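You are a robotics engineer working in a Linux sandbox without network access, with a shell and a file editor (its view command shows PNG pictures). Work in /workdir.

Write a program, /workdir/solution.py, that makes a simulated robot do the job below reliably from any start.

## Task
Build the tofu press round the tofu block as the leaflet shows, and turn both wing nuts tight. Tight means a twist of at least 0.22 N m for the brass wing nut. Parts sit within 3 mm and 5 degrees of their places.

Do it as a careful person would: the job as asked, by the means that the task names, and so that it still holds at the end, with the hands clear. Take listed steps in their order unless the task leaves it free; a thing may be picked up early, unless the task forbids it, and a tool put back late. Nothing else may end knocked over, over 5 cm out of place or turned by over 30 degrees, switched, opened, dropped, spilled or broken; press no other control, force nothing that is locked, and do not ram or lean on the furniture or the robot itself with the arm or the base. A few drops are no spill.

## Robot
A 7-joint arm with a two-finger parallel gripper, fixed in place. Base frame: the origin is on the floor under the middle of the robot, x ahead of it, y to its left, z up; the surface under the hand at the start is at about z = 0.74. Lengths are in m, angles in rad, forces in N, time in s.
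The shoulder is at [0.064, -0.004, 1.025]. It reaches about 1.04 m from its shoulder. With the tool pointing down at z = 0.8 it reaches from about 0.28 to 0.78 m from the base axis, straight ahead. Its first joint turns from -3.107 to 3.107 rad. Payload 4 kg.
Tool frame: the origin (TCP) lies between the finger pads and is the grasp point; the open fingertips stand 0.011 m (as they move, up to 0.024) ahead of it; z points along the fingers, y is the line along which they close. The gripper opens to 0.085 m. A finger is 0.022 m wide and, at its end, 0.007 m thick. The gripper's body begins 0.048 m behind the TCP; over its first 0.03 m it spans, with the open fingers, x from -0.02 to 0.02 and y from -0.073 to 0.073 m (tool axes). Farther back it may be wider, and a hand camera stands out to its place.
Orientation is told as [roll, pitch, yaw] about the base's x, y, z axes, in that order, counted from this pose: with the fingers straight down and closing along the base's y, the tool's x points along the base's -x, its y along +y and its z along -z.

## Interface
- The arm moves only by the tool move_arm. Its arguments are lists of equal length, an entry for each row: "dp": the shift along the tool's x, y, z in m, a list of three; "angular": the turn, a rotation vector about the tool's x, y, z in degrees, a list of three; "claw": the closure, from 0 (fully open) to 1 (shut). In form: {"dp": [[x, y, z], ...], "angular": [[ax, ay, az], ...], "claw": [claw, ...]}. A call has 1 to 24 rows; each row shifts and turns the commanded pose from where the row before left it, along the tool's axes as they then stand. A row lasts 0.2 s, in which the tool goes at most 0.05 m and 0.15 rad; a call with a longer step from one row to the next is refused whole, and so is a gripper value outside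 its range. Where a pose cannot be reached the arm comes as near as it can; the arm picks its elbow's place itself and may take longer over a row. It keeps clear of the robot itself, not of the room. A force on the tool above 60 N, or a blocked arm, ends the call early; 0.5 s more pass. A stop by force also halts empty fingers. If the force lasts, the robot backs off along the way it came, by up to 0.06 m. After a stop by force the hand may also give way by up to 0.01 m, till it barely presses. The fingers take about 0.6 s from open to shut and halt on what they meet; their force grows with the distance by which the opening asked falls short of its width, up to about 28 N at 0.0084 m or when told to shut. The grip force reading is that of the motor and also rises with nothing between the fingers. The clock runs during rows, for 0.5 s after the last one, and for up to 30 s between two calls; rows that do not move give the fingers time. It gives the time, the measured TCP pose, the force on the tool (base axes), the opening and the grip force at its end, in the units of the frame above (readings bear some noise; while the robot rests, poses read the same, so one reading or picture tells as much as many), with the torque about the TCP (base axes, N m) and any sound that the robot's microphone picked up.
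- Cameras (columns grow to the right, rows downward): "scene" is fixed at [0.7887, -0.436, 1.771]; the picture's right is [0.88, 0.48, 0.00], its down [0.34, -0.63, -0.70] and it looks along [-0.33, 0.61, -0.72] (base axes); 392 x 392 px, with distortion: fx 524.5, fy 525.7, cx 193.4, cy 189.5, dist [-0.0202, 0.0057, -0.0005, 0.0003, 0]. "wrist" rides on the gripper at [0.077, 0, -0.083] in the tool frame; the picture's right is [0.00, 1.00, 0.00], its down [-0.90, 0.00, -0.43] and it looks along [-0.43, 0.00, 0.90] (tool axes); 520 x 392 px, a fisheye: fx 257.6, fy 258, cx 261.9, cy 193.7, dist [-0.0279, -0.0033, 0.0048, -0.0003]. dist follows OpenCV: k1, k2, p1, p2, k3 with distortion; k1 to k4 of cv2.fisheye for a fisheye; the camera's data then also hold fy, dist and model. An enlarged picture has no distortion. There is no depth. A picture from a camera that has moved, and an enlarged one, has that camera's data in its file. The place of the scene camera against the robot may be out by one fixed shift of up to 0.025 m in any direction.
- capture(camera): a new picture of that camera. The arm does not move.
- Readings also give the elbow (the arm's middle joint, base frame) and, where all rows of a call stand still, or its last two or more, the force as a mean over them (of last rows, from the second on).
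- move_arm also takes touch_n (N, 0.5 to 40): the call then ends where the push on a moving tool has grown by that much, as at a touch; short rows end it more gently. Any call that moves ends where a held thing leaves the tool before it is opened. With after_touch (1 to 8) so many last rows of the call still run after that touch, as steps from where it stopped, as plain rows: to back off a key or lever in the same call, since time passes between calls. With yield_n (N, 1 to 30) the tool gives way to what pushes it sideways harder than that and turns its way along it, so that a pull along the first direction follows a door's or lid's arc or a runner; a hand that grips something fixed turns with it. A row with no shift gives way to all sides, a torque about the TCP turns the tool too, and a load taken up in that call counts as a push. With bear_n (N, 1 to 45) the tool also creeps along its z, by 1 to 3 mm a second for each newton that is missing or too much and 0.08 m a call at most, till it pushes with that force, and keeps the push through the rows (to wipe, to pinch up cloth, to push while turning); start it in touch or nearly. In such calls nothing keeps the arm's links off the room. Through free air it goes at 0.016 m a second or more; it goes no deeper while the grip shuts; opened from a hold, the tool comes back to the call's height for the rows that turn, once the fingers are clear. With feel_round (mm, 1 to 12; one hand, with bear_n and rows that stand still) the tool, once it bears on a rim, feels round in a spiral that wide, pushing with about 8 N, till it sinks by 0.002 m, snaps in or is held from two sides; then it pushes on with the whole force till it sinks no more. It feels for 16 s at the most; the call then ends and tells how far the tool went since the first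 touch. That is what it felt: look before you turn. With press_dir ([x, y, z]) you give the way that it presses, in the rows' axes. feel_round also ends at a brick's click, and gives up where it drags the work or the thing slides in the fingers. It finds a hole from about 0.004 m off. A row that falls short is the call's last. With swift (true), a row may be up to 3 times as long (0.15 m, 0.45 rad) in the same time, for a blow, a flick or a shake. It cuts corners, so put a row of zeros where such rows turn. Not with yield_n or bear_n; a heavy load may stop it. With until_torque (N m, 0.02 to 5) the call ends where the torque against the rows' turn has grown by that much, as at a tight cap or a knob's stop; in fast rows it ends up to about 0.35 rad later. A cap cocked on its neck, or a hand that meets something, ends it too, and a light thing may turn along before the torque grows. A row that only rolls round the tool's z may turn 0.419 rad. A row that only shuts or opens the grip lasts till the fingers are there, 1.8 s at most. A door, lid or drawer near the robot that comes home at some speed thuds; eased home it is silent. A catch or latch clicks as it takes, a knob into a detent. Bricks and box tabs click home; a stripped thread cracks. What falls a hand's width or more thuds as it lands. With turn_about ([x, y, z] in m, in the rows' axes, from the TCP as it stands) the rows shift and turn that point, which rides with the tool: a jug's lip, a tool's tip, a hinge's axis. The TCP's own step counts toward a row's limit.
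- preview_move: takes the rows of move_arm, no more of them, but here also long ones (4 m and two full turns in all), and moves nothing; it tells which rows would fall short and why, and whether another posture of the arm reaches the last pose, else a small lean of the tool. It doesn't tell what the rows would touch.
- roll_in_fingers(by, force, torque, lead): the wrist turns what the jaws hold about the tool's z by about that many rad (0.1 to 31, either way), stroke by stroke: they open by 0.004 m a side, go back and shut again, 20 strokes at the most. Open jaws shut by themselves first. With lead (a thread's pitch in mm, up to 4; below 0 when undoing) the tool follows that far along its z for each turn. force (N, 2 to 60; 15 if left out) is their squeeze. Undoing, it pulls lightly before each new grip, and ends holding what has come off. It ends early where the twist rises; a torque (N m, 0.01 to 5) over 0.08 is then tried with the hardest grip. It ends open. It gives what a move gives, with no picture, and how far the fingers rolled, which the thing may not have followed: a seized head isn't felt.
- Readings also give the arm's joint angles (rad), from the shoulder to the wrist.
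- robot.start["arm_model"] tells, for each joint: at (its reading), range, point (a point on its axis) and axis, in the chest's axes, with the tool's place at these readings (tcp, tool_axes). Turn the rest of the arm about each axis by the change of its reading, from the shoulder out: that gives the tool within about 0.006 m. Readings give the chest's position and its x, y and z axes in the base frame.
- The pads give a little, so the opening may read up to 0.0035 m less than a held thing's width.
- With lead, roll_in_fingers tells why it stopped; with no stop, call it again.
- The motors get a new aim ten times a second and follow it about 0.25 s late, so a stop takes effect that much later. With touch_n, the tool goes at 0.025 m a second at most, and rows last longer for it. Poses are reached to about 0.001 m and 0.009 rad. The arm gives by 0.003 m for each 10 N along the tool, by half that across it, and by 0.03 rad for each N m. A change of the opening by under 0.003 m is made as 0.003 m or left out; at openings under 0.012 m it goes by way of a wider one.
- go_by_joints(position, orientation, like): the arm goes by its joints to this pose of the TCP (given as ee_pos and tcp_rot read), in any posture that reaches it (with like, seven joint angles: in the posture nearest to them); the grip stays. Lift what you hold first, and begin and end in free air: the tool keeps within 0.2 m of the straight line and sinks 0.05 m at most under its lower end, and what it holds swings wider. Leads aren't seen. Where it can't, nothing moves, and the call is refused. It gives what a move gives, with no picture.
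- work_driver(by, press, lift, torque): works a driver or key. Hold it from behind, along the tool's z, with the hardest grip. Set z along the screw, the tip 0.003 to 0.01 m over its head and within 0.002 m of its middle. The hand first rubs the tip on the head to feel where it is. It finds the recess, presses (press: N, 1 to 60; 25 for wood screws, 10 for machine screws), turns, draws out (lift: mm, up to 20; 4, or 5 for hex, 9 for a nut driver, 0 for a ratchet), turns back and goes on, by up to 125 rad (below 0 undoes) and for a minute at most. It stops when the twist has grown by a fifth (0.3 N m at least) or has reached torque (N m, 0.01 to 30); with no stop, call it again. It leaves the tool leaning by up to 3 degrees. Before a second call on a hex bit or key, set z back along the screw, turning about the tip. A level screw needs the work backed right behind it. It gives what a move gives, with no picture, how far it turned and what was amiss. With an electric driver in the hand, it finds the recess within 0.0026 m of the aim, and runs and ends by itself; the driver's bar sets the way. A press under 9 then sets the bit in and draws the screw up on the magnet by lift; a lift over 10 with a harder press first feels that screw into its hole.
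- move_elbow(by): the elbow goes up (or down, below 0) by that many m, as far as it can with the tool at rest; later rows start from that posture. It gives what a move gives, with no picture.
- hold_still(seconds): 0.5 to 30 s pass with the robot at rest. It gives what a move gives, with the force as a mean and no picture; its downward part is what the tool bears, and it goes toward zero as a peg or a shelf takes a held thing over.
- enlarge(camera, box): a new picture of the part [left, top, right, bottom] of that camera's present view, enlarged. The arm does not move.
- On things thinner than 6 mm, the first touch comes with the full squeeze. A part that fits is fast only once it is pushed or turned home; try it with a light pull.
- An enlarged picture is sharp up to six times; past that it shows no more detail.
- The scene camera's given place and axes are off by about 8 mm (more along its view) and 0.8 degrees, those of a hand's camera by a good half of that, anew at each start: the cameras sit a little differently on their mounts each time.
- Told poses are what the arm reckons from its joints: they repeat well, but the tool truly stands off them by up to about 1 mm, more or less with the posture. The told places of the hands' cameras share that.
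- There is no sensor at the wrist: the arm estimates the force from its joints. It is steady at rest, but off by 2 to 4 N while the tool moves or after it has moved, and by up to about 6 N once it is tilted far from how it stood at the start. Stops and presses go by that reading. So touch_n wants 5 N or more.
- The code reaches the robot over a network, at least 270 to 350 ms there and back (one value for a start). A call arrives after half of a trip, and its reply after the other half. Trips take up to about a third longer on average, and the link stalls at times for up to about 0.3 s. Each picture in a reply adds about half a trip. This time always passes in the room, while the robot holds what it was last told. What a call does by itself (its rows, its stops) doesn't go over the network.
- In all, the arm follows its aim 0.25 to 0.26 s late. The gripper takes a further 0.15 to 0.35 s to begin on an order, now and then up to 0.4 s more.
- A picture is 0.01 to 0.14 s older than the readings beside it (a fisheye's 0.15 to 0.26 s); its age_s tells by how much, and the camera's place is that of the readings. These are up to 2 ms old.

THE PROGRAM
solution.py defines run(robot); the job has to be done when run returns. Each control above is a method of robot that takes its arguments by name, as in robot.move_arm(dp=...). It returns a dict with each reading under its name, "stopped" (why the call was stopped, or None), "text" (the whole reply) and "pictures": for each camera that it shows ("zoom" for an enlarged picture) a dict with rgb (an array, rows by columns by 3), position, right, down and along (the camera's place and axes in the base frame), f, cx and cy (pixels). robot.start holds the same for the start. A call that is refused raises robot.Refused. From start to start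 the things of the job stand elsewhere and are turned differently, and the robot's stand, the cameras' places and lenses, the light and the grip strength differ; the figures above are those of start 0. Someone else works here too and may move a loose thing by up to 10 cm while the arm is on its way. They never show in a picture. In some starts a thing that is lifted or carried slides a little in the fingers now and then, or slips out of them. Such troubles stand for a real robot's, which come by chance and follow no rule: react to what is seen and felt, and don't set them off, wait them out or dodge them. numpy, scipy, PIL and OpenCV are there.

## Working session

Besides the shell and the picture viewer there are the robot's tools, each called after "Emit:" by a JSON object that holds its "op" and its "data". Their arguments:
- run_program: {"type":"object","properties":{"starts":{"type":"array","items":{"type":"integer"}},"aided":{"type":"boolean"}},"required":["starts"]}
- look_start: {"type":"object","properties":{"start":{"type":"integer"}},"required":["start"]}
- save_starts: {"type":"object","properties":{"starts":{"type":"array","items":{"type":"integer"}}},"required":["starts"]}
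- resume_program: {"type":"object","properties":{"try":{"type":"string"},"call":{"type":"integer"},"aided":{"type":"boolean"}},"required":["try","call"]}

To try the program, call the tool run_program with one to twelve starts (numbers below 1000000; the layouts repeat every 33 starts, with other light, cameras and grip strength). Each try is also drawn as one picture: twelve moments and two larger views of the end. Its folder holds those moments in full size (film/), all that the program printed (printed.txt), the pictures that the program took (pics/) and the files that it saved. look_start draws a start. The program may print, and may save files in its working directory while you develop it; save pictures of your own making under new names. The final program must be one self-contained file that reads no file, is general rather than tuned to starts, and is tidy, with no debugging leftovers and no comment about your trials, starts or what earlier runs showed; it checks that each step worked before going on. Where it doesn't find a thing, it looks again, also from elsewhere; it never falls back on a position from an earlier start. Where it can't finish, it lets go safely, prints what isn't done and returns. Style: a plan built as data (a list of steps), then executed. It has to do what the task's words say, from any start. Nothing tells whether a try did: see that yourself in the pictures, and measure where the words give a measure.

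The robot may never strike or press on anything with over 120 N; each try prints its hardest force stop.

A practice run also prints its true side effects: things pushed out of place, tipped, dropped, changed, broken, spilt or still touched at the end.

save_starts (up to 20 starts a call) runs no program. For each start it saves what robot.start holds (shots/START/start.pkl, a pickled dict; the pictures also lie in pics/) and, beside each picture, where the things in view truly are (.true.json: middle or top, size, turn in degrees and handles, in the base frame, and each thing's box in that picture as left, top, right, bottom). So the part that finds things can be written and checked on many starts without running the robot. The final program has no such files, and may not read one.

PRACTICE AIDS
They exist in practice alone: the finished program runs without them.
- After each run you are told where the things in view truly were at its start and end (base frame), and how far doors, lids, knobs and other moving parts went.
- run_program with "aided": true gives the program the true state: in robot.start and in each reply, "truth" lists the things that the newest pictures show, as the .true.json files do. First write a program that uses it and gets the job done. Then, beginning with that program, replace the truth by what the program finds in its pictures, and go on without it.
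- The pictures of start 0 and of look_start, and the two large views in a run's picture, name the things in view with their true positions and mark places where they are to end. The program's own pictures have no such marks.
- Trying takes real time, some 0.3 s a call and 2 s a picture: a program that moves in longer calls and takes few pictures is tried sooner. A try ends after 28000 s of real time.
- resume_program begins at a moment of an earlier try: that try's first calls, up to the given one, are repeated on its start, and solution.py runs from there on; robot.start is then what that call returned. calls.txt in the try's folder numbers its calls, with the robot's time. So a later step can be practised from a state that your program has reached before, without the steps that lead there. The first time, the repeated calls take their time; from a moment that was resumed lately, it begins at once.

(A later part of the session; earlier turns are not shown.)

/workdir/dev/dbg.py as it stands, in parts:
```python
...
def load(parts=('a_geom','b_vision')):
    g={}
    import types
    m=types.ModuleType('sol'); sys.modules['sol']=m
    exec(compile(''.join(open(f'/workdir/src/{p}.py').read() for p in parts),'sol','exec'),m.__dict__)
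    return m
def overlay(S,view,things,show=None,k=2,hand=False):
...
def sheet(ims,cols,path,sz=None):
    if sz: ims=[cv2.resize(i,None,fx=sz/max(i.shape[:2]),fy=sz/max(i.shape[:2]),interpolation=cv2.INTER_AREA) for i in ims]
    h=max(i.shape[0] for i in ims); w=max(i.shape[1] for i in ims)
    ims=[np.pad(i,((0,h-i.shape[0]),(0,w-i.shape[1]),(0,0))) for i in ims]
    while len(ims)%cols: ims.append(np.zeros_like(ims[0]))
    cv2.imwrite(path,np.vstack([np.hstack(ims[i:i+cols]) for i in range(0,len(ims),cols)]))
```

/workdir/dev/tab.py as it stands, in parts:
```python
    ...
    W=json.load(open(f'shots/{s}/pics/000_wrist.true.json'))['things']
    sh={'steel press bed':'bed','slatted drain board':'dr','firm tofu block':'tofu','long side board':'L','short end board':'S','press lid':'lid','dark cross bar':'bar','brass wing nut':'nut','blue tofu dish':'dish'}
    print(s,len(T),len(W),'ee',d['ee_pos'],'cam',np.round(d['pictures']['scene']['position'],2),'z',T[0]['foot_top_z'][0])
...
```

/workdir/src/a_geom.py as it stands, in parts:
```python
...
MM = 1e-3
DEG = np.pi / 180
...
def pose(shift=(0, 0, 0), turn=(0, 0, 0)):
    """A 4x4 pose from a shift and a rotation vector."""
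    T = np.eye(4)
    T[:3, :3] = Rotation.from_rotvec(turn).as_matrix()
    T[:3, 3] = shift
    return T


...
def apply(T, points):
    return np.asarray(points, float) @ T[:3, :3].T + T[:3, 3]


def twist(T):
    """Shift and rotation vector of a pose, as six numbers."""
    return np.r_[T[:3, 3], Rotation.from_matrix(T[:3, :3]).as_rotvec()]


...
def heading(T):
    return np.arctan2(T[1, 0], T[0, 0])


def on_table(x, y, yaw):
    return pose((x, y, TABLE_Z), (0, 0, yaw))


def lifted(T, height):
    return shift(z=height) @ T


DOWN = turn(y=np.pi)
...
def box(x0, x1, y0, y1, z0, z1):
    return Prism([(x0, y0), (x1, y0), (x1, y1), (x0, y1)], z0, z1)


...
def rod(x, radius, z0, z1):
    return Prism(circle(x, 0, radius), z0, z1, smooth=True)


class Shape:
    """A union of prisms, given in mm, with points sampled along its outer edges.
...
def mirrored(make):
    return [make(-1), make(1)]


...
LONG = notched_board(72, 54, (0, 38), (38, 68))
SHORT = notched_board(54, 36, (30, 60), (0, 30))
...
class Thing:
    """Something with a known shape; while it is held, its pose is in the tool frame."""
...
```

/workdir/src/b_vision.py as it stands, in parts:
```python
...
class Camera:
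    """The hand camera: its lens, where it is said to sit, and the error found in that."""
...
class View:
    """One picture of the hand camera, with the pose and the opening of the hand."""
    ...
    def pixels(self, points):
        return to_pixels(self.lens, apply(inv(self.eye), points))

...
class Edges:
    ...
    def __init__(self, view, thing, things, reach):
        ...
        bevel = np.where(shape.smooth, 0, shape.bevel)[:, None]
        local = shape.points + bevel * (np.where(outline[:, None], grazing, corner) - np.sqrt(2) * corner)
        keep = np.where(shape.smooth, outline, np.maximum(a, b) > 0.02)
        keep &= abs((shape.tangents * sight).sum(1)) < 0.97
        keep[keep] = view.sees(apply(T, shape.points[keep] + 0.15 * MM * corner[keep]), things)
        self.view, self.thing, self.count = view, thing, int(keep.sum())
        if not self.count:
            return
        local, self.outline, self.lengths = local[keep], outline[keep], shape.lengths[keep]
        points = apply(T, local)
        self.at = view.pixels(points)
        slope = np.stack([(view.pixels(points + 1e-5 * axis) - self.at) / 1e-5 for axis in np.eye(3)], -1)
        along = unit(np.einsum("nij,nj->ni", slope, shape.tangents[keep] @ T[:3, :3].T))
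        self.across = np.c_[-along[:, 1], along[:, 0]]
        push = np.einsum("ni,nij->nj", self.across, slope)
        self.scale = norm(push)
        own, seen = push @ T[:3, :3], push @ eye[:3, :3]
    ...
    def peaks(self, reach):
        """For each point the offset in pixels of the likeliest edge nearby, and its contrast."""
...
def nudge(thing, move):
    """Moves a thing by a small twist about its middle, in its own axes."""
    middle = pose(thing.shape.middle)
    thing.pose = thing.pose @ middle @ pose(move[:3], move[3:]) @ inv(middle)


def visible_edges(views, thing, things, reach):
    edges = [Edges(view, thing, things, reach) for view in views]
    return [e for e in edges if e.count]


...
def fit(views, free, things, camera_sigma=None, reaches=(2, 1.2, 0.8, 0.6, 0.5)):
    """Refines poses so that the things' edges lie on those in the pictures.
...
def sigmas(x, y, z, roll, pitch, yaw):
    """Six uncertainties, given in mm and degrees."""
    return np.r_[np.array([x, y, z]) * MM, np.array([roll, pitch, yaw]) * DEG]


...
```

```bash
cd /workdir && cat dev/build.sh dev/harness.py dev/x1.py dev/dbg.py dev/t1.py dev/sheet.py dev/meas.py
```

```text
#!/bin/bash
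# usage: build.sh experiment.py  -> solution.py with harness
cd /workdir; cat src/*.py dev/harness.py "$@" > solution.py; python3 -m py_compile solution.py

import pickle as _pk, time as _time, traceback as _tb
class _Spy:
    def __init__(s,r): s._r=r; s.start=r.start; s.Refused=r.Refused; s.log=[('start',{},r.start)]; s.truth=r.start.get('truth')
    def __getattr__(s,n):
        f=getattr(s._r,n)
        def g(**k):
            r=f(**k); s.log.append((n,k,r))
            if r.get('truth'): s.truth=r['truth']
            return r
        return g
_F=open('note.txt','w')
def note(*a):
    print(*[np.round(x,2).tolist() if isinstance(x,(np.ndarray,float,np.floating)) else x for x in a],file=_F,flush=True)
def tw(T): return twist(T)*[1e3,1e3,1e3,1/DEG,1/DEG,1/DEG]
def run(robot):
    spy=_Spy(robot)
    try: main(spy)
    except Exception: note(_tb.format_exc()); print(_tb.format_exc()[-600:])
    finally: _pk.dump(spy.log,open('log.pkl','wb'))

def zoom_box(camera,tool,points):
    px=to_pixels(camera.lens,apply(inv(camera.at(tool)),points)); lo,hi=px.min(0),px.max(0)
    half=min(max((hi-lo).max()/2+6,44),195); c=np.clip((lo+hi)/2,half,np.array([520,392])-half)
    return [int(v) for v in np.r_[c-half,c+half]]
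def main(robot):
    arm=Arm(robot); cam=Camera(robot.start['pictures']['wrist'],arm.tool); kin=arm.kin
    note(kin.shoulder*1000,kin.upper*1000,kin.fore*1000,kin.hand*1000)
    T={}
    for t in robot.truth: T.setdefault(t['name'],[]).append(t)
    def go(goal):
        q0,q1=kin.joints(arm.tool),kin.joints(goal)
        if q0 is None: arm.take_posture(goal); return
        n=int(np.ceil(max(abs(q1-q0).max()/0.1,norm(goal[:3,3]-arm.tool[:3,3])/0.03)))
        arm.follow([lifted(kin.tool(q0+(q1-q0)*t),0.03*np.sin(np.pi*t)) for t in np.arange(1,n+1)/n],step=0.045)
        note('go',q1,arm.angles,tw(inv(arm.tool)@goal),arm.stopped)
    def view(c,pts,d,yaw,tilt,first=False):
        R=turn(z=yaw)@turn(y=tilt)@DOWN; e=R@cam.mount
        R[:3,3]=c-d*e[:3,2]-e[:3,3]
        if kin.joints(R) is None or R[2,3]<0.87: note('skip'); return
        if first: note(arm.take_posture(R),kin.joints(R),arm.angles)
        else: go(R)
        robot.enlarge(camera='wrist',box=zoom_box(cam,arm.tool,pts))
    first=True
    for name,ds in (('steel press bed',(0.3,0.4)),('press lid',(0.26,)),('slatted drain board',(0.26,)),('dark cross bar',(0.3,)),('brass wing nut',(0.24,)),('long side board',(0.3,)),('firm tofu block',(0.28,))):
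        t=T[name][0]; c=np.array(t['centre']); y=t['yaw']*DEG
        pts=c+apply(turn(z=y),np.array(list(itertools.product((-.5,.5),repeat=3)))*t['size'])*1.15
        az=np.arctan2(c[1],c[0]-0.06)
        for d in ds:
            for rel,tilt in ((-2.6,0),(-1.3,0.3),(0,0.2),(1.3,-0.1),(2.6,0.3)):
                view(c,pts,d,az+np.pi+rel,tilt,first); first=False
    goal=arm.tool.copy(); goal[:3,:3]=(turn(z=-2.)@DOWN)[:3,:3]; goal[:3,3]=[0.5,0.1,0.95]; go(goal)
    rng=np.random.default_rng(0)
    for i in range(6):
        g=goal@pose(rng.uniform(-3,3,3)*MM,[0,0,rng.uniform(-2,2)*DEG]); out=[]
        for k in range(5):
            n=len(robot.log); arm.settle(g,tries=1)
            if n==len(robot.log): break
            out.append(np.round(tw(inv(arm.tool)@g)[[0,1,5]],2).tolist())
        note('settle',out)
import sys,pickle,glob,json,numpy as np,cv2
def load(parts=('a_geom','b_vision')):
    g={}
    import types
    m=types.ModuleType('sol'); sys.modules['sol']=m
    exec(compile(''.join(open(f'/workdir/src/{p}.py').read() for p in parts),'sol','exec'),m.__dict__)
    return m
def overlay(S,view,things,show=None,k=2,hand=False):
    im=cv2.resize(view.lens['rgb'][:,:,::-1],None,fx=k,fy=k,interpolation=cv2.INTER_CUBIC)
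    for t in (show or things):
        if t.pose is None: continue
        e=S.Edges(view,t,things,0.001)
        if not e.count: continue
        miss,c=e.peaks(0.0006); noise=np.hypot(0.3,0.12e-3*e.scale)
        for p,m,cc,n in zip(e.at,miss,c,noise):
            q=(p+0.5)*k-0.5
            cv2.circle(im,(int(q[0]*16),int(q[1]*16)),16,(0,255,0) if cc>2 and abs(m)<3*n else (0,0,255),-1,cv2.LINE_AA,4)
    if hand:
        for pr in view.hand:
            for a,b,*_ in pr.edges:
                P=view.pixels(S.apply(view.tool,np.linspace(a,b,12)))*k
                cv2.polylines(im,[np.clip(P,-5000,5000).astype(np.int32)],False,(255,255,0),1)
    return im
def sheet(ims,cols,path,sz=None):
    if sz: ims=[cv2.resize(i,None,fx=sz/max(i.shape[:2]),fy=sz/max(i.shape[:2]),interpolation=cv2.INTER_AREA) for i in ims]
    h=max(i.shape[0] for i in ims); w=max(i.shape[1] for i in ims)
    ims=[np.pad(i,((0,h-i.shape[0]),(0,w-i.shape[1]),(0,0))) for i in ims]
    while len(ims)%cols: ims.append(np.zeros_like(ims[0]))
    cv2.imwrite(path,np.vstack([np.hstack(ims[i:i+cols]) for i in range(0,len(ims),cols)]))
import sys; sys.path.insert(0,'dev')
from dbg import *
S=load(); globals().update({k:v for k,v in S.__dict__.items() if not k.startswith('__')})
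import time
L=pickle.load(open('runs/006_start2/log.pkl','rb')); st=pickle.load(open('shots/2/start.pkl','rb'))
tool=np.eye(4); tool[:3,:3]=np.array(st['arm_model']['tool_axes']).T; tool[:3,:3]=Rotation.from_matrix(tool[:3,:3]).as_matrix(); tool[:3,3]=st['ee_pos']
cam=Camera(st['pictures']['wrist'],tool); print(np.round(cam.mount,4))
cam.error=pose(np.array([-2.9,-2.2,6.4])*MM,np.array([-2.9,10.7,-7.2])*MM)
Z=[(t,View(r['pictures']['zoom'],cam,0.085)) for t,r in L if 'zoom' in r.get('pictures',{})]
bed=Thing('bed',BED,on_table(.417,.099,116*DEG)); rk=on_table(.5495,.399,-124*DEG)
bs=[Thing('b',s,rk@shift(y=y*MM,z=6*MM)) for s,y in ((LONG,75),(LONG,25),(SHORT,-25),(SHORT,-75))]
rack=Thing('rack',RACK,rk)
lid=Thing('lid',LID,on_table(.357,-.296,-29*DEG)); dr=Thing('dr',DRAIN,on_table(.601,.104,-107*DEG)); tofu=Thing('tofu',TOFU,lifted(on_table(.411,-.133,-120*DEG),.005))
things=[bed,*bs,rack,lid,dr,tofu]; V=[v for t,v in Z if t!='nut']
t0=time.time()
for it in range(3):
    for t in things: sweep(V,t,things,level_moves(t,4*MM,2*DEG))
    q=fit(V,{t:sigmas(10,10,.5,.1,.1,5) for t in things if t is not rack},things,sigmas(5,5,5,.5,.5,.5))
    print(np.round(twist(cam.error)*1000,2),time.time()-t0)
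for t in things: print(t.name,np.round(twist(t.pose)*[1e3,1e3,1e3,57.3,57.3,57.3],2),np.round(q.get(t,0),2))
pickle.dump((cam.error,[t.pose for t in things]),open('out/t1.pkl','wb'))
sheet([overlay(S,Z[i][1],things) for i in (5,7,11,15,18,20)],3,'out/a.png',640)
for i in range(4,13):
    b=Thing('bed',BED,bed.pose.copy()); q=fit([Z[i][1]],{b:sigmas(10,10,.5,.1,.1,5)},[b]); print(i,np.round(twist(inv(bed.pose)@b.pose)*[1e3,1e3,1e3,57.3,57.3,57.3],2),np.round(q[b],2))
import sys,cv2,numpy as np
out=sys.argv[1]; cols=int(sys.argv[2]); rot=int(sys.argv[3]); sz=int(sys.argv[4])
ims=[]
for f in sys.argv[5:]:
    im=cv2.imread(f)
    if rot: im=im[::-1,::-1].copy()
    s=sz/max(im.shape[:2]); im=cv2.resize(im,None,fx=s,fy=s,interpolation=cv2.INTER_AREA if s<1 else cv2.INTER_CUBIC)
    c=np.zeros((sz,sz,3),np.uint8); c[:im.shape[0],:im.shape[1]]=im[:sz,:sz]
    cv2.putText(c,f.split('/')[-1][:-4],(4,14),0,0.45,(0,255,255),1); ims.append(c)
while len(ims)%cols: ims.append(np.zeros_like(ims[0]))
cv2.imwrite(out,np.vstack([np.hstack(ims[i:i+cols]) for i in range(0,len(ims),cols)]))
import pickle,numpy as np,cv2,sys
from scipy.spatial.transform import Rotation as Rot
from scipy.optimize import least_squares
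from scipy.ndimage import map_coordinates, gaussian_filter
L=pickle.load(open('runs/006_start2/log.pkl','rb'))
Z=[(t,r['pictures']['zoom']) for t,r in L if 'zoom' in r.get('pictures',{})]
def cam(p,he):
    M=np.array([p['right'],p['down'],p['along']]); c=np.array(p['position'])+M.T@he[:3]
    return c,Rot.from_rotvec(he[3:]).as_matrix().T@M
def proj(p,he,P):
    c,M=cam(p,he); q=(P-c)@M.T
    return np.c_[p['f']*q[:,0]/q[:,2]+p['cx'],p['f']*q[:,1]/q[:,2]+p['cy']]
def W(pose,P):
    return P@Rot.from_euler('z',pose[3]).as_matrix().T+pose[:3]
def rect(p,he,pose,o,u,v,ru,rv,s=0.0002,grid=0.01):
    a=np.arange(ru[0],ru[1],s); b=np.arange(rv[1],rv[0],-s); A,B=np.meshgrid(a,b)
    P=np.array(o)+A.reshape(-1,1)*np.array(u)+B.reshape(-1,1)*np.array(v)
    uv=proj(p,he,W(pose,P)).astype(np.float32).reshape(*A.shape,2)
    im=cv2.remap(p['rgb'][:,:,::-1].copy(),uv[...,0],uv[...,1],cv2.INTER_CUBIC)
    if grid:
        for x in np.arange(np.ceil(ru[0]/grid),ru[1]/grid):
            i=int(round((x*grid-ru[0])/s)); im[::4,min(i,im.shape[1]-1)]=(0,0,255); cv2.putText(im,'%d'%round(x*grid*1000),(i+2,12),0,0.4,(0,255,255))
        for y in np.arange(np.ceil(rv[0]/grid),rv[1]/grid):
            i=int(round((rv[1]-y*grid)/s)); im[min(i,im.shape[0]-1),::4]=(0,0,255); cv2.putText(im,'%d'%round(y*grid*1000),(2,i-2),0,0.4,(0,255,255))
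    return im
def rectloop(x0,x1,y0,y1,z): return [((x0,y0,z),(x1,y0,z)),((x1,y0,z),(x1,y1,z)),((x1,y1,z),(x0,y1,z)),((x0,y1,z),(x0,y0,z))]
def samples(segs,n=14):
    S=np.array(segs,float); t=np.linspace(0.08,0.92,n)[None,:,None]
    P=S[:,:1]*(1-t)+S[:,1:]*t; T=np.repeat(S[:,1:]-S[:,:1],n,1); T/=np.linalg.norm(T,axis=2,keepdims=True)
    return P.reshape(-1,3),T.reshape(-1,3)
def search(p,uv,n,rng):
    im=gaussian_filter(p['rgb'].astype(float),(0.7,0.7,0)); s=np.arange(-rng-1,rng+1.01,0.25); t=np.c_[-n[:,1],n[:,0]]
    k=np.arange(-4,5,2)
    Q=uv[:,None,None]+s[None,:,None,None]*n[:,None,None]+k[None,None,:,None]*t[:,None,None]
    V=np.stack([map_coordinates(im[...,c],[Q[...,1],Q[...,0]],order=1,mode='nearest').mean(2) for c in range(3)],-1)
    g=np.linalg.norm(V[:,8:]-V[:,:-8],axis=2); ss=s[4:-4]
    i=np.argmax(g*np.exp(-0.5*(ss/rng)**2),1); ok=(uv>8).all(1)&(uv<511).all(1)&(g[np.arange(len(i)),i]>6)
    return ss[i],ok
if __name__=='__main__':
    names=['h','gl','gy0','gy1','rl','rw']
    def bedsegs(d):
        h,gl,gy0,gy1,rl,rw=d
        return rectloop(-.105,.105,-.062,.062,h)+rectloop(-gl,gl,gy0,gy1,h)+rectloop(-gl,gl,-gy1,-gy0,h)+rectloop(-rl,rl,-rw,rw,h)
    def racksegs(d):
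        s=[]
        for y,l,z in ((.075,.047,.074),(.025,.047,.074),(-.025,.054,.066),(-.075,.054,.066)): s+=rectloop(-l,l,y-.006,y+.006,z)
        return s
    objs={'bed':(bedsegs,[0.417,0.099,np.radians(116)]),'rack':(racksegs,[0.5495,0.399,np.radians(-124)]),
      'lid':(lambda d:rectloop(-.061,.061,-.011,.011,.03),[0.357,-0.296,np.radians(-29)]),
      'drain':(lambda d:rectloop(-.046,.046,-.026,.026,.014),[0.601,0.104,np.radians(-107)]),
      'tofu':(lambda d:rectloop(-.044,.044,-.026,.026,.045),[0.411,-0.133,np.radians(-120)])}
    keys=list(objs)
    x=np.r_[np.zeros(6),[.016,.073,.029,.043,.047,.027],np.concatenate([objs[k][1] for k in keys])]
    def pts(x,k):
        i=12+3*keys.index(k); P,T=samples(objs[k][0](x[6:12])); pose=np.r_[x[i:i+2],0.74,x[i+2]]
        return W(pose,P),W(pose,P+T*1e-3)
    for rng in (0.007,0.005,0.003,0.002,0.0012,0.0008,0.0008):
        C=[]
        for t,p in Z:
            if t not in objs or p['f']>1400: continue
            P,P2=pts(x,t); uv=proj(p,x[:6],P); d=proj(p,x[:6],P2)-uv; d/=np.linalg.norm(d,axis=1,keepdims=True); n=np.c_[-d[:,1],d[:,0]]
            sc=p['f']/np.linalg.norm(P.mean(0)-p['position'])
            s,ok=search(p,uv,n,int(np.ceil(rng*sc))); C.append((t,p,uv+s[:,None]*n,n,ok,sc))
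        def res(x): return np.concatenate([(((proj(p,x[:6],pts(x,t)[0])-q)*n).sum(1)/sc*1000)[ok] for t,p,q,n,ok,sc in C])
        x=least_squares(res,x,loss='cauchy',f_scale=rng*200,x_scale=1e-3).x
        print(np.round(x[:12]*1000,2),np.median(abs(res(x))))
    print(np.round(x[12:].reshape(-1,3)*[1,1,57.296],4))
    for t,p,q,n,ok,sc in C: print(t,round(np.median(abs((((proj(p,x[:6],pts(x,t)[0])-q)*n).sum(1)/sc*1000)[ok])),2),end='; ')
    np.save('out/x.npy',x)
```

View /workdir/start0/pics/000_scene.png

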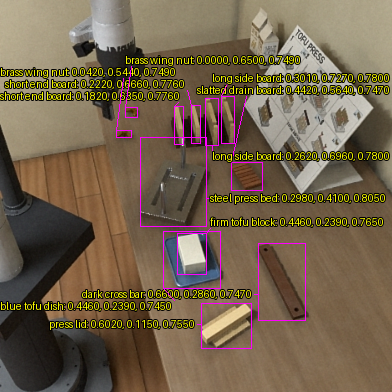

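```bash
cd /workdir && cat > dev/t2.py <<'EOF'
import sys; sys.path.insert(0,'dev')
from dbg import *
for run in ('010_start2','010_start17'):
    L=pickle.load(open(f'runs/{run}/log.pkl','rb'))
    Z=[r['pictures']['zoom'] for n,k,r in L if n=='enlarge']
    print(run,len(Z),[round(z['f']) for z in Z])
    ims=[]
    for i,z in enumerate(Z):
        im=z['rgb'][:,:,::-1].copy(); cv2.putText(im,str(i),(5,40),0,1.4,(0,255,255),2); ims.append(im)
    sheet(ims,8,f'out/{run}.png',240)
print(Z[0].keys())
EOF
python3 dev/t2.py; cat runs/010_start2/note.txt | tail -8
```

```text
010_start2 39 [355, 396, 367, 394, 347, 544, 597, 559, 565, 537, 780, 784, 743, 731, 762, 996, 991, 950, 1086, 1062, 580, 548, 548, 630, 640, 1487, 1489, 1491, 1489, 1491, 755, 724, 770, 847, 1015, 1015, 1072, 1099, 1016]
010_start17 39 [388, 374, 393, 363, 344, 569, 570, 603, 548, 534, 804, 763, 738, 741, 740, 1026, 957, 972, 1049, 1007, 573, 548, 548, 638, 1491, 1491, 1489, 1491, 1491, 780, 874, 855, 778, 723, 1043, 1158, 1025, 1033, 1027]
dict_keys(['position', 'right', 'down', 'along', 'f', 'cx', 'cy', 'age_s', 'rgb'])
go [-0.47, 0.48, 0.0, 1.63, -0.13, 1.31, 2.76] [-0.8, 0.54, -0.5, 1.62, 0.09, 1.3, 2.53] [0.14, -0.28, 0.66, -0.17, 0.23, -0.01] None
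go [0.22, 0.43, 0.0, 1.64, 0.0, 1.08, 0.92] [0.03, 0.44, -0.28, 1.63, 0.13, 1.09, 0.8] [-0.63, 1.5, 0.19, -0.29, -0.11, 0.0] None
settle [[0.32, -0.58, -0.04], [0.02, 0.52, 0.36], [-0.06, -0.21, -0.33], [0.11, -0.06, -0.27], [-0.09, 0.24, 0.24]]
settle [[0.13, 0.09, 0.29], [-0.27, -0.28, -0.17], [0.22, -0.18, 0.0], [-0.09, 0.08, 0.0]]
settle [[0.27, 0.52, 0.02], [-0.37, 0.03, 0.02], [0.28, -0.24, -0.1], [-0.2, 0.17, 0.02], [-0.31, -0.11, 0.02]]
settle [[0.42, 0.2, 0.08], [-0.09, -0.24, -0.27], [0.31, -0.08, 0.19], [-0.78, 0.17, -0.09], [-0.18, -0.2, -0.09]]
settle [[0.53, 0.02, 0.21], [-0.08, -0.36, -0.19], [0.32, -0.22, 0.21], [-0.53, 0.82, -0.14], [0.59, -0.34, -0.02]]
settle [[-0.45, 0.07, 0.19], [0.49, 0.18, 0.07], [-0.39, -0.51, 0.07], [0.08, 0.48, -0.21], [0.11, -0.64, -0.04]]
```

View /workdir/out/010_start2.png

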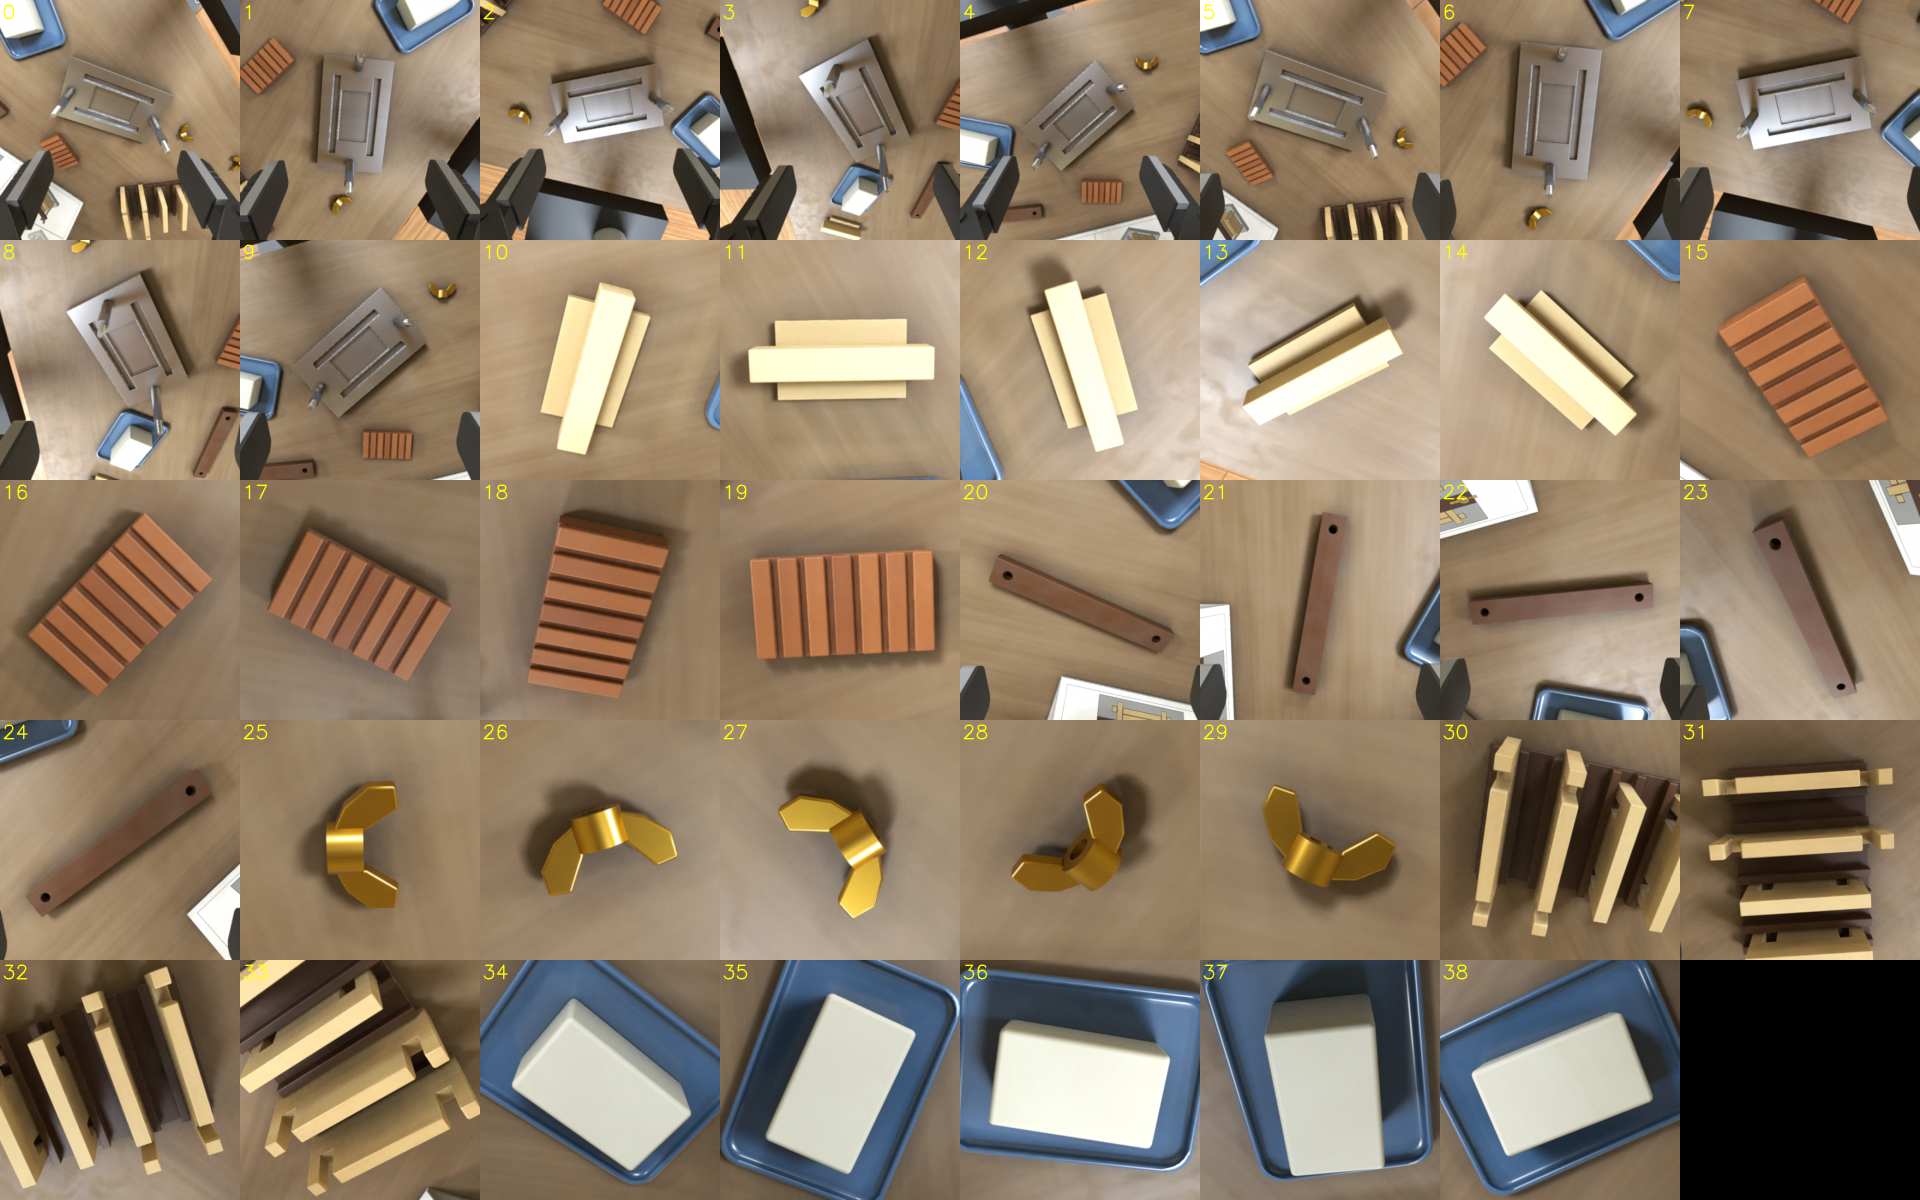

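```bash
cd /workdir && sed -i 's/        local, self.outline, self.lengths = local\[keep\], outline\[keep\], shape.lengths\[keep\]/        self.keep = keep\n&/' src/b_vision.py && cat > dev/t3.py <<'EOF'
import sys; sys.path.insert(0,'dev')
from dbg import *
S=load(); globals().update({k:v for k,v in S.__dict__.items() if not k.startswith('__')})
run=sys.argv[1]
L=pickle.load(open(f'runs/{run}/log.pkl','rb')); st=L[0][2]
tool=pose(st['ee_pos'],Rotation.from_euler('xyz',st['tcp_rot']).as_rotvec())@DOWN
cam=Camera(st['pictures']['wrist'],tool)
V=[View(r['pictures']['zoom'],cam,0.085) for n,k,r in L if n=='enlarge']
T={}
for t in st['truth']: T.setdefault(t['name'],[]).append(t)
for n,k,r in L:
    for t in r.get('truth') or []:
        if not any(np.allclose(t['centre'],u['centre'],atol=.003) for u in T.setdefault(t['name'],[])): T[t['name']].append(t)
def mkbed(p):
    return Shape([box(-p['L'],p['L'],-p['W'],p['W'],0,p['gf']), box(-p['rl'],p['rl'],-p['rw'],p['rw'],p['gf'],p['rf'])]
    + mirrored(lambda s: box(-p['L'],p['L'], s * p['g1'], s * p['W'], p['gf'], p['top']))
    + mirrored(lambda s: box(s * p['gl'], s * p['L'], -p['g1'], p['g1'], p['gf'], p['top']))
    + mirrored(lambda s: box(s * p['rl'], s * p['gl'], -p['g0'], p['g0'], p['gf'], p['top']))
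    + mirrored(lambda s: box(-p['rl'], p['rl'], s * p['rw'], s * p['g0'], p['gf'], p['top']))
    + mirrored(lambda s: rod(s * p['sx'], p['pr'], p['top'], p['sh']))
    + mirrored(lambda s: rod(s * p['sx'], p['sr'], p['sh'], p['st'])), bevel=0.3)
def mkdrain(p): return Shape([box(-p['L'],p['L'],-p['W'],p['W'],0,p['b'])]+[box(x-p['w'],x+p['w'],-p['W'],p['W'],p['b'],p['h']) for x in np.linspace(p['w']-p['L'],p['L']-p['w'],7)])
def mklid(p): return Shape([box(-p['l'],p['l'],-p['w'],p['w'],0,p['t']),box(-p['L'],p['L'],-p['b'],p['b'],p['t'],p['h'])])
def mkbar(p): return Shape([box(-p['L'],p['L'],-p['W'],p['W'],0,p['h'])],holes=[(s*p['x'],p['r'],z) for s in (-1,1) for z in (0,p['h'])])
def mktofu(p): return Shape([box(-p['L'],p['L'],-p['W'],p['W'],0,p['h'])],bevel=2.)
M={'steel press bed':(mkbed,dict(L=105,W=62,gf=12,rl=46.5,rw=26.5,rf=17,g1=42.5,g0=29.5,gl=72.5,top=20,sx=88,pr=7,sh=104,sr=3.9,st=130.2)),
 'slatted drain board':(mkdrain,dict(L=46,W=26,b=11,w=5,h=14)),
 'press lid':(mklid,dict(l=46.5,w=28.5,t=8,L=61,b=11,h=30)),
 'dark cross bar':(mkbar,dict(L=104,W=14,h=14,x=88,r=4.5)),
 'firm tofu block':(mktofu,dict(L=44,W=26,h=40))}
things={}
for n,(mk,p) in M.items():
    for k in p: p[k]+=0.013
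    t=T[n][0]; things[n]=Thing(n,mk(p),lifted(on_table(*t['centre'][:2],t['yaw']*DEG),0.005 if 'tofu' in n else 0))
bs=[Thing('b',LONG if 'long' in n else SHORT,lifted(on_table(*t['centre'][:2],t['yaw']*DEG),.006)) for n in T if 'side board' in n or 'end board' in n for t in T[n]]
allt=list(things.values())+bs
for re in ((8,6,4,3),(4,3,2,1.5,1),(2,1.2,.8,.6,.5)):
    q=fit(V,{t:sigmas(1,1,.2,.1,.1,1) for t in allt},allt,sigmas(5,5,5,.5,.5,.5),re)
    print(np.round(twist(cam.error)*1000,2))
print({t.name:np.round(q[t],2).tolist() for t in q})
for reach in np.array([2,2,1.5,1.2,1,.8,.7,.6,.5,.5])*MM:
    names=[(n,k) for n in M for k in M[n][1]]; N=len(names)+6*len(allt)+7
    R=[];m=[];w=[];no=[]
    for i,t in enumerate(allt):
        D={}
        if t.name in M:
            mk,p=M[t.name]
            for k in p:
                s2=mk({**p,k:p[k]+1e-4}); D[k]=(s2.points-t.shape.points)/1e-7 if s2.points.shape==t.shape.points.shape else 0*t.shape.points
        for e in visible_edges(V,t,allt,1.5*reach):
            miss,c=e.peaks(reach); noise=np.hypot(.3,.12*MM*e.scale); row=np.zeros((e.count,N))
            for k in D: row[:,names.index((t.name,k))]=(D[k][e.keep]*e.by_thing[:,:3]).sum(1)
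            row[:,len(names)+6*i:len(names)+6*i+6]=e.by_thing; row[:,-7:-1]=e.by_camera
            R.append(row); m.append(miss); w.append(c**2/(c**2+16)*np.where(e.outline,1,.5)*e.lengths/(15*MM)/noise**2); no.append(np.maximum(1.5*noise,.3*reach*e.scale))
    R,m,w,no=map(np.concatenate,(R,m,w,no)); sg=np.r_[np.full(len(names),1*MM),np.tile(sigmas(1,1,.003,.002,.002,1),len(allt)),sigmas(5,5,5,.5,.5,.5),1]
    x=np.zeros(N)
    for _ in range(8):
        ww=w/(1+((m-R@x)/no)**2)**2; x=np.linalg.solve(R.T@(R*ww[:,None])+np.diag(sg**-2.),R.T@(ww*m))
    for j,(n,k) in enumerate(names): M[n][1][k]+=x[j]/MM
    for i,t in enumerate(allt):
        nudge(t,x[len(names)+6*i:len(names)+6*i+6])
        z=.005 if 'tofu' in t.name else .006 if t.name=='b' else 0
        t.pose=lifted(on_table(*t.pose[:2,3],heading(t.pose)),z)
        if t.name in M: t.shape=M[t.name][0](M[t.name][1])
    cam.error=cam.error@pose(x[-7:-4],x[-4:-1])
print(np.round(twist(cam.error)*1000,2),np.median(abs(m-R@x)))
for n in M: print(n,{k:round(v,2) for k,v in M[n][1].items()})
for t in allt: print(t.name,np.round(t.pose[:3,3]*1000,1),round(heading(t.pose)/DEG,2))
print([(n,t['centre'],t['yaw']) for n in T for t in T[n]])
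pickle.dump((cam.error,[(t.name,t.pose) for t in allt],{n:M[n][1] for n in M}),open(f'out/{run}.pkl','wb'))
sheet([overlay(S,V[i],allt) for i in (7,9,13,18,22,33)],3,'out/a.png',660)
EOF
python3 dev/t3.py 010_start17; python3 dev/t3.py 010_start2
```

```text
[ 1.43 -5.1  -2.7  -9.25  0.82 -0.4 ]
[ 1.67 -5.15 -2.62 -9.39  0.19 -1.31]
[ 1.75 -5.03 -2.5  -9.1  -0.   -1.41]
{'steel press bed': [0.84, 14.53], 'slatted drain board': [0.75, 6.33], 'press lid': [0.82, 2.59], 'dark cross bar': [0.84, 2.86], 'firm tofu block': [0.82, 2.34], 'b': [0.73, 3.68]}
[ 1.54 -4.87 -2.48 -8.84  0.58 -1.6 ] 0.4593655899075352
steel press bed {'L': np.float64(105.46), 'W': np.float64(62.0), 'gf': np.float64(12.01), 'rl': np.float64(46.19), 'rw': np.float64(26.7), 'rf': np.float64(17.01), 'g1': np.float64(42.39), 'g0': np.float64(29.74), 'gl': np.float64(71.89), 'top': np.float64(21.26), 'sx': np.float64(88.0), 'pr': np.float64(7.27), 'sh': np.float64(104.09), 'sr': np.float64(4.05), 'st': np.float64(129.73)}
slatted drain board {'L': np.float64(45.56), 'W': np.float64(25.44), 'b': np.float64(12.58), 'w': np.float64(5.02), 'h': np.float64(13.63)}
press lid {'l': np.float64(46.55), 'w': np.float64(28.49), 't': np.float64(9.39), 'L': np.float64(60.82), 'b': np.float64(10.89), 'h': np.float64(30.56)}
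dark cross bar {'L': np.float64(104.0), 'W': np.float64(13.95), 'h': np.float64(13.65), 'x': np.float64(87.96), 'r': np.float64(4.49)}
firm tofu block {'L': np.float64(43.59), 'W': np.float64(25.88), 'h': np.float64(40.26)}
steel press bed [515.  165.1 740. ] 26.68
slatted drain board [619.5 -11.8 740. ] -131.79
press lid [ 450.1 -313.3  740. ] 163.31
dark cross bar [ 643.5 -210.2  740. ] 78.54
firm tofu block [ 448.4 -145.2  745. ] -94.28
b [520.4 363.8 746. ] -87.99
b [570.5 365.6 746. ] -88.07
b [420.4 360.4 746. ] -88.06
b [470.5 362.  746. ] -88.07
[('steel press bed', [0.515, 0.165, 0.805], 27.0), ('slatted drain board', [0.62, -0.012, 0.747], -132.0), ('firm tofu block', [0.448, -0.145, 0.765], -94.0), ('long side board', [0.521, 0.364, 0.78], -88.0), ('long side board', [0.571, 0.365, 0.78], -88.0), ('short end board', [0.421, 0.361, 0.776], -88.0), ('short end board', [0.471, 0.362, 0.776], -88.0), ('press lid', [0.45, -0.314, 0.755], 163.0), ('dark cross bar', [0.644, -0.21, 0.747], 78.0), ('brass wing nut', [0.3, 0.309, 0.749], 147.0), ('brass wing nut', [0.625, 0.36, 0.749], 105.0), ('board rack', [0.496, 0.363, 0.749], -88.0), ('blue tofu dish', [0.448, -0.145, 0.745], -91.0), ('leaflet', [0.845, 0.086, 0.873], -90.0), ('ponzu bottle', [0.889, -0.48, 0.83], -100.0)]
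[-2.45 -2.7   6.45 -3.59  8.85  2.67]
[-2.46 -2.71  6.43 -3.83  8.79  2.52]
[-2.44 -2.7   6.63 -3.82  8.71  2.27]
{'steel press bed': [0.8, 14.3], 'slatted drain board': [0.8, 7.78], 'press lid': [0.88, 2.61], 'dark cross bar': [0.74, 4.02], 'firm tofu block': [0.9, 3.59], 'b': [0.6, 2.29]}
[-2.39 -2.61  6.54 -3.41  8.59  2.17] 0.41577294979719315
steel press bed {'L': np.float64(105.08), 'W': np.float64(62.63), 'gf': np.float64(12.01), 'rl': np.float64(47.05), 'rw': np.float64(26.62), 'rf': np.float64(17.01), 'g1': np.float64(42.02), 'g0': np.float64(30.04), 'gl': np.float64(72.31), 'top': np.float64(21.06), 'sx': np.float64(88.02), 'pr': np.float64(7.3), 'sh': np.float64(104.24), 'sr': np.float64(4.16), 'st': np.float64(129.95)}
slatted drain board {'L': np.float64(45.63), 'W': np.float64(25.56), 'b': np.float64(12.34), 'w': np.float64(5.05), 'h': np.float64(13.53)}
press lid {'l': np.float64(46.76), 'w': np.float64(28.69), 't': np.float64(8.99), 'L': np.float64(61.07), 'b': np.float64(10.99), 'h': np.float64(30.29)}
dark cross bar {'L': np.float64(104.22), 'W': np.float64(14.09), 'h': np.float64(13.09), 'x': np.float64(88.34), 'r': np.float64(4.4)}
firm tofu block {'L': np.float64(43.85), 'W': np.float64(26.09), 'h': np.float64(39.96)}
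steel press bed [416.6  99.1 740. ] 115.92
slatted drain board [600.6 104.  740. ] -107.33
press lid [ 356.8 -295.9  740. ] -28.8
dark cross bar [ 590.5 -147.3  740. ] 79.94
firm tofu block [ 411.2 -133.1  745. ] -119.98
b [569.7 385.6 746. ] -124.15
b [611.2 357.  746. ] -124.11
b [487.1 442.  746. ] -124.09
b [528.1 413.6 746. ] -123.98
[('steel press bed', [0.417, 0.099, 0.805], 116.0), ('slatted drain board', [0.601, 0.104, 0.747], -107.0), ('firm tofu block', [0.411, -0.133, 0.765], -120.0), ('long side board', [0.57, 0.385, 0.78], -124.0), ('long side board', [0.612, 0.357, 0.78], -124.0), ('short end board', [0.487, 0.441, 0.776], -124.0), ('short end board', [0.529, 0.413, 0.776], -124.0), ('press lid', [0.357, -0.296, 0.755], -29.0), ('dark cross bar', [0.591, -0.147, 0.747], 80.0), ('brass wing nut', [0.348, 0.27, 0.749], -104.0), ('brass wing nut', [0.301, 0.436, 0.749], 60.0), ('blue tofu dish', [0.411, -0.133, 0.745], -117.0), ('leaflet', [0.794, 0.058, 0.873], -91.0), ('board rack', [0.549, 0.399, 0.749], -124.0), ('ponzu bottle', [0.839, -0.48, 0.83], -100.0), ('soy milk carton', [0.827, 0.61, 0.82], -94.0), ('soy milk carton', [0.839, 0.7, 0.82], -84.0)]
```

View /workdir/out/a.png

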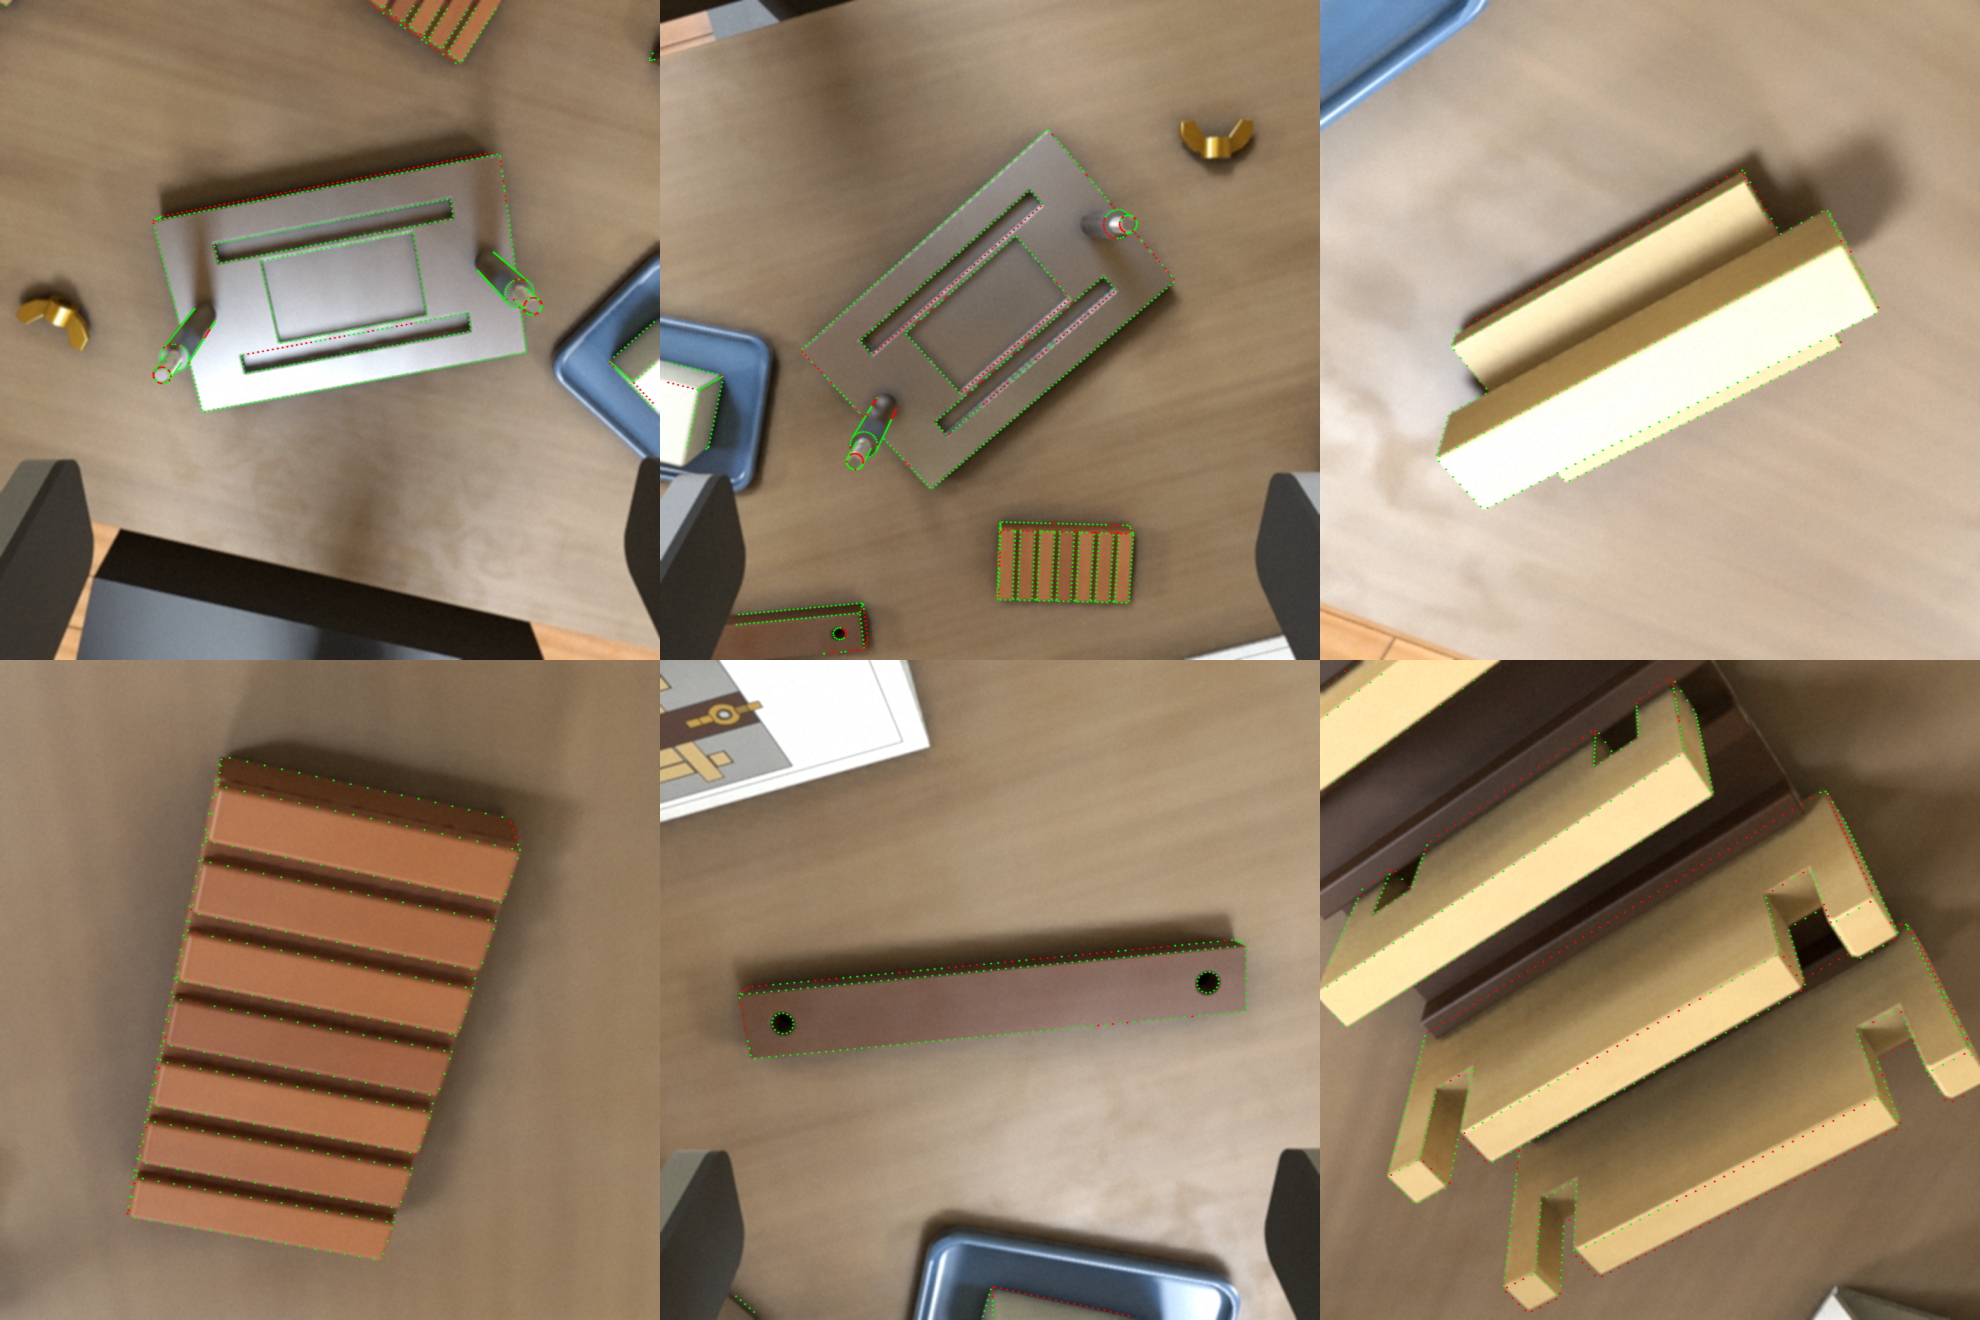

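```bash
cd /workdir && cat > dev/t4.py <<'EOF'
import sys; sys.path.insert(0,'dev')
from dbg import *
S=load(); globals().update({k:v for k,v in S.__dict__.items() if not k.startswith('__')})
run='010_start2'
L=pickle.load(open(f'runs/{run}/log.pkl','rb')); st=L[0][2]
tool=pose(st['ee_pos'],Rotation.from_euler('xyz',st['tcp_rot']).as_rotvec())@DOWN
cam=Camera(st['pictures']['wrist'],tool); cam.error=pickle.load(open(f'out/{run}.pkl','rb'))[0]
V=[View(r['pictures']['zoom'],cam,0.085) for n,k,r in L if n=='enlarge']
print([t for t in st['truth'] if 'nut' in t['name']])
def rect(v,T,ru,rv,s=0.1,grid=5):
    a=np.arange(*ru,s); b=np.arange(rv[1],rv[0],-s); A,B=np.meshgrid(a,b)
    P=apply(T,np.stack([A,B,0*A],-1)*MM); uv=v.pixels(P).astype(np.float32)
    im=cv2.remap(v.lens['rgb'][:,:,::-1].copy(),uv[...,0],uv[...,1],cv2.INTER_CUBIC)
    for x in np.arange(np.ceil(ru[0]/grid),ru[1]/grid):
        i=int(round((x*grid-ru[0])/s)); im[::4,min(i,im.shape[1]-1)]=(0,0,255); cv2.putText(im,'%d'%round(x*grid),(i+2,12),0,0.4,(0,255,255))
    for y in np.arange(np.ceil(rv[0]/grid),rv[1]/grid):
        i=int(round((rv[1]-y*grid)/s)); im[min(i,im.shape[0]-1),::4]=(0,0,255); cv2.putText(im,'%d'%round(y*grid),(2,i-2),0,0.4,(0,255,255))
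    return im
T=lifted(on_table(.348,.270,-104*DEG),.0105)
sheet([rect(V[i],T,(-30,30),(-22,22)) for i in range(25,30)],3,'out/a.png')
EOF
python3 dev/t4.py
```

```text
[{'name': 'brass wing nut', 'centre': [0.348, 0.27, 0.749], 'size': [0.046, 0.018, 0.024], 'yaw': -104.0, 'tilt': 90, 'foot_top_z': [0.74, 0.758]}, {'name': 'brass wing nut', 'centre': [0.301, 0.436, 0.749], 'size': [0.046, 0.018, 0.024], 'yaw': 60.0, 'tilt': 90, 'foot_top_z': [0.74, 0.758]}]
```

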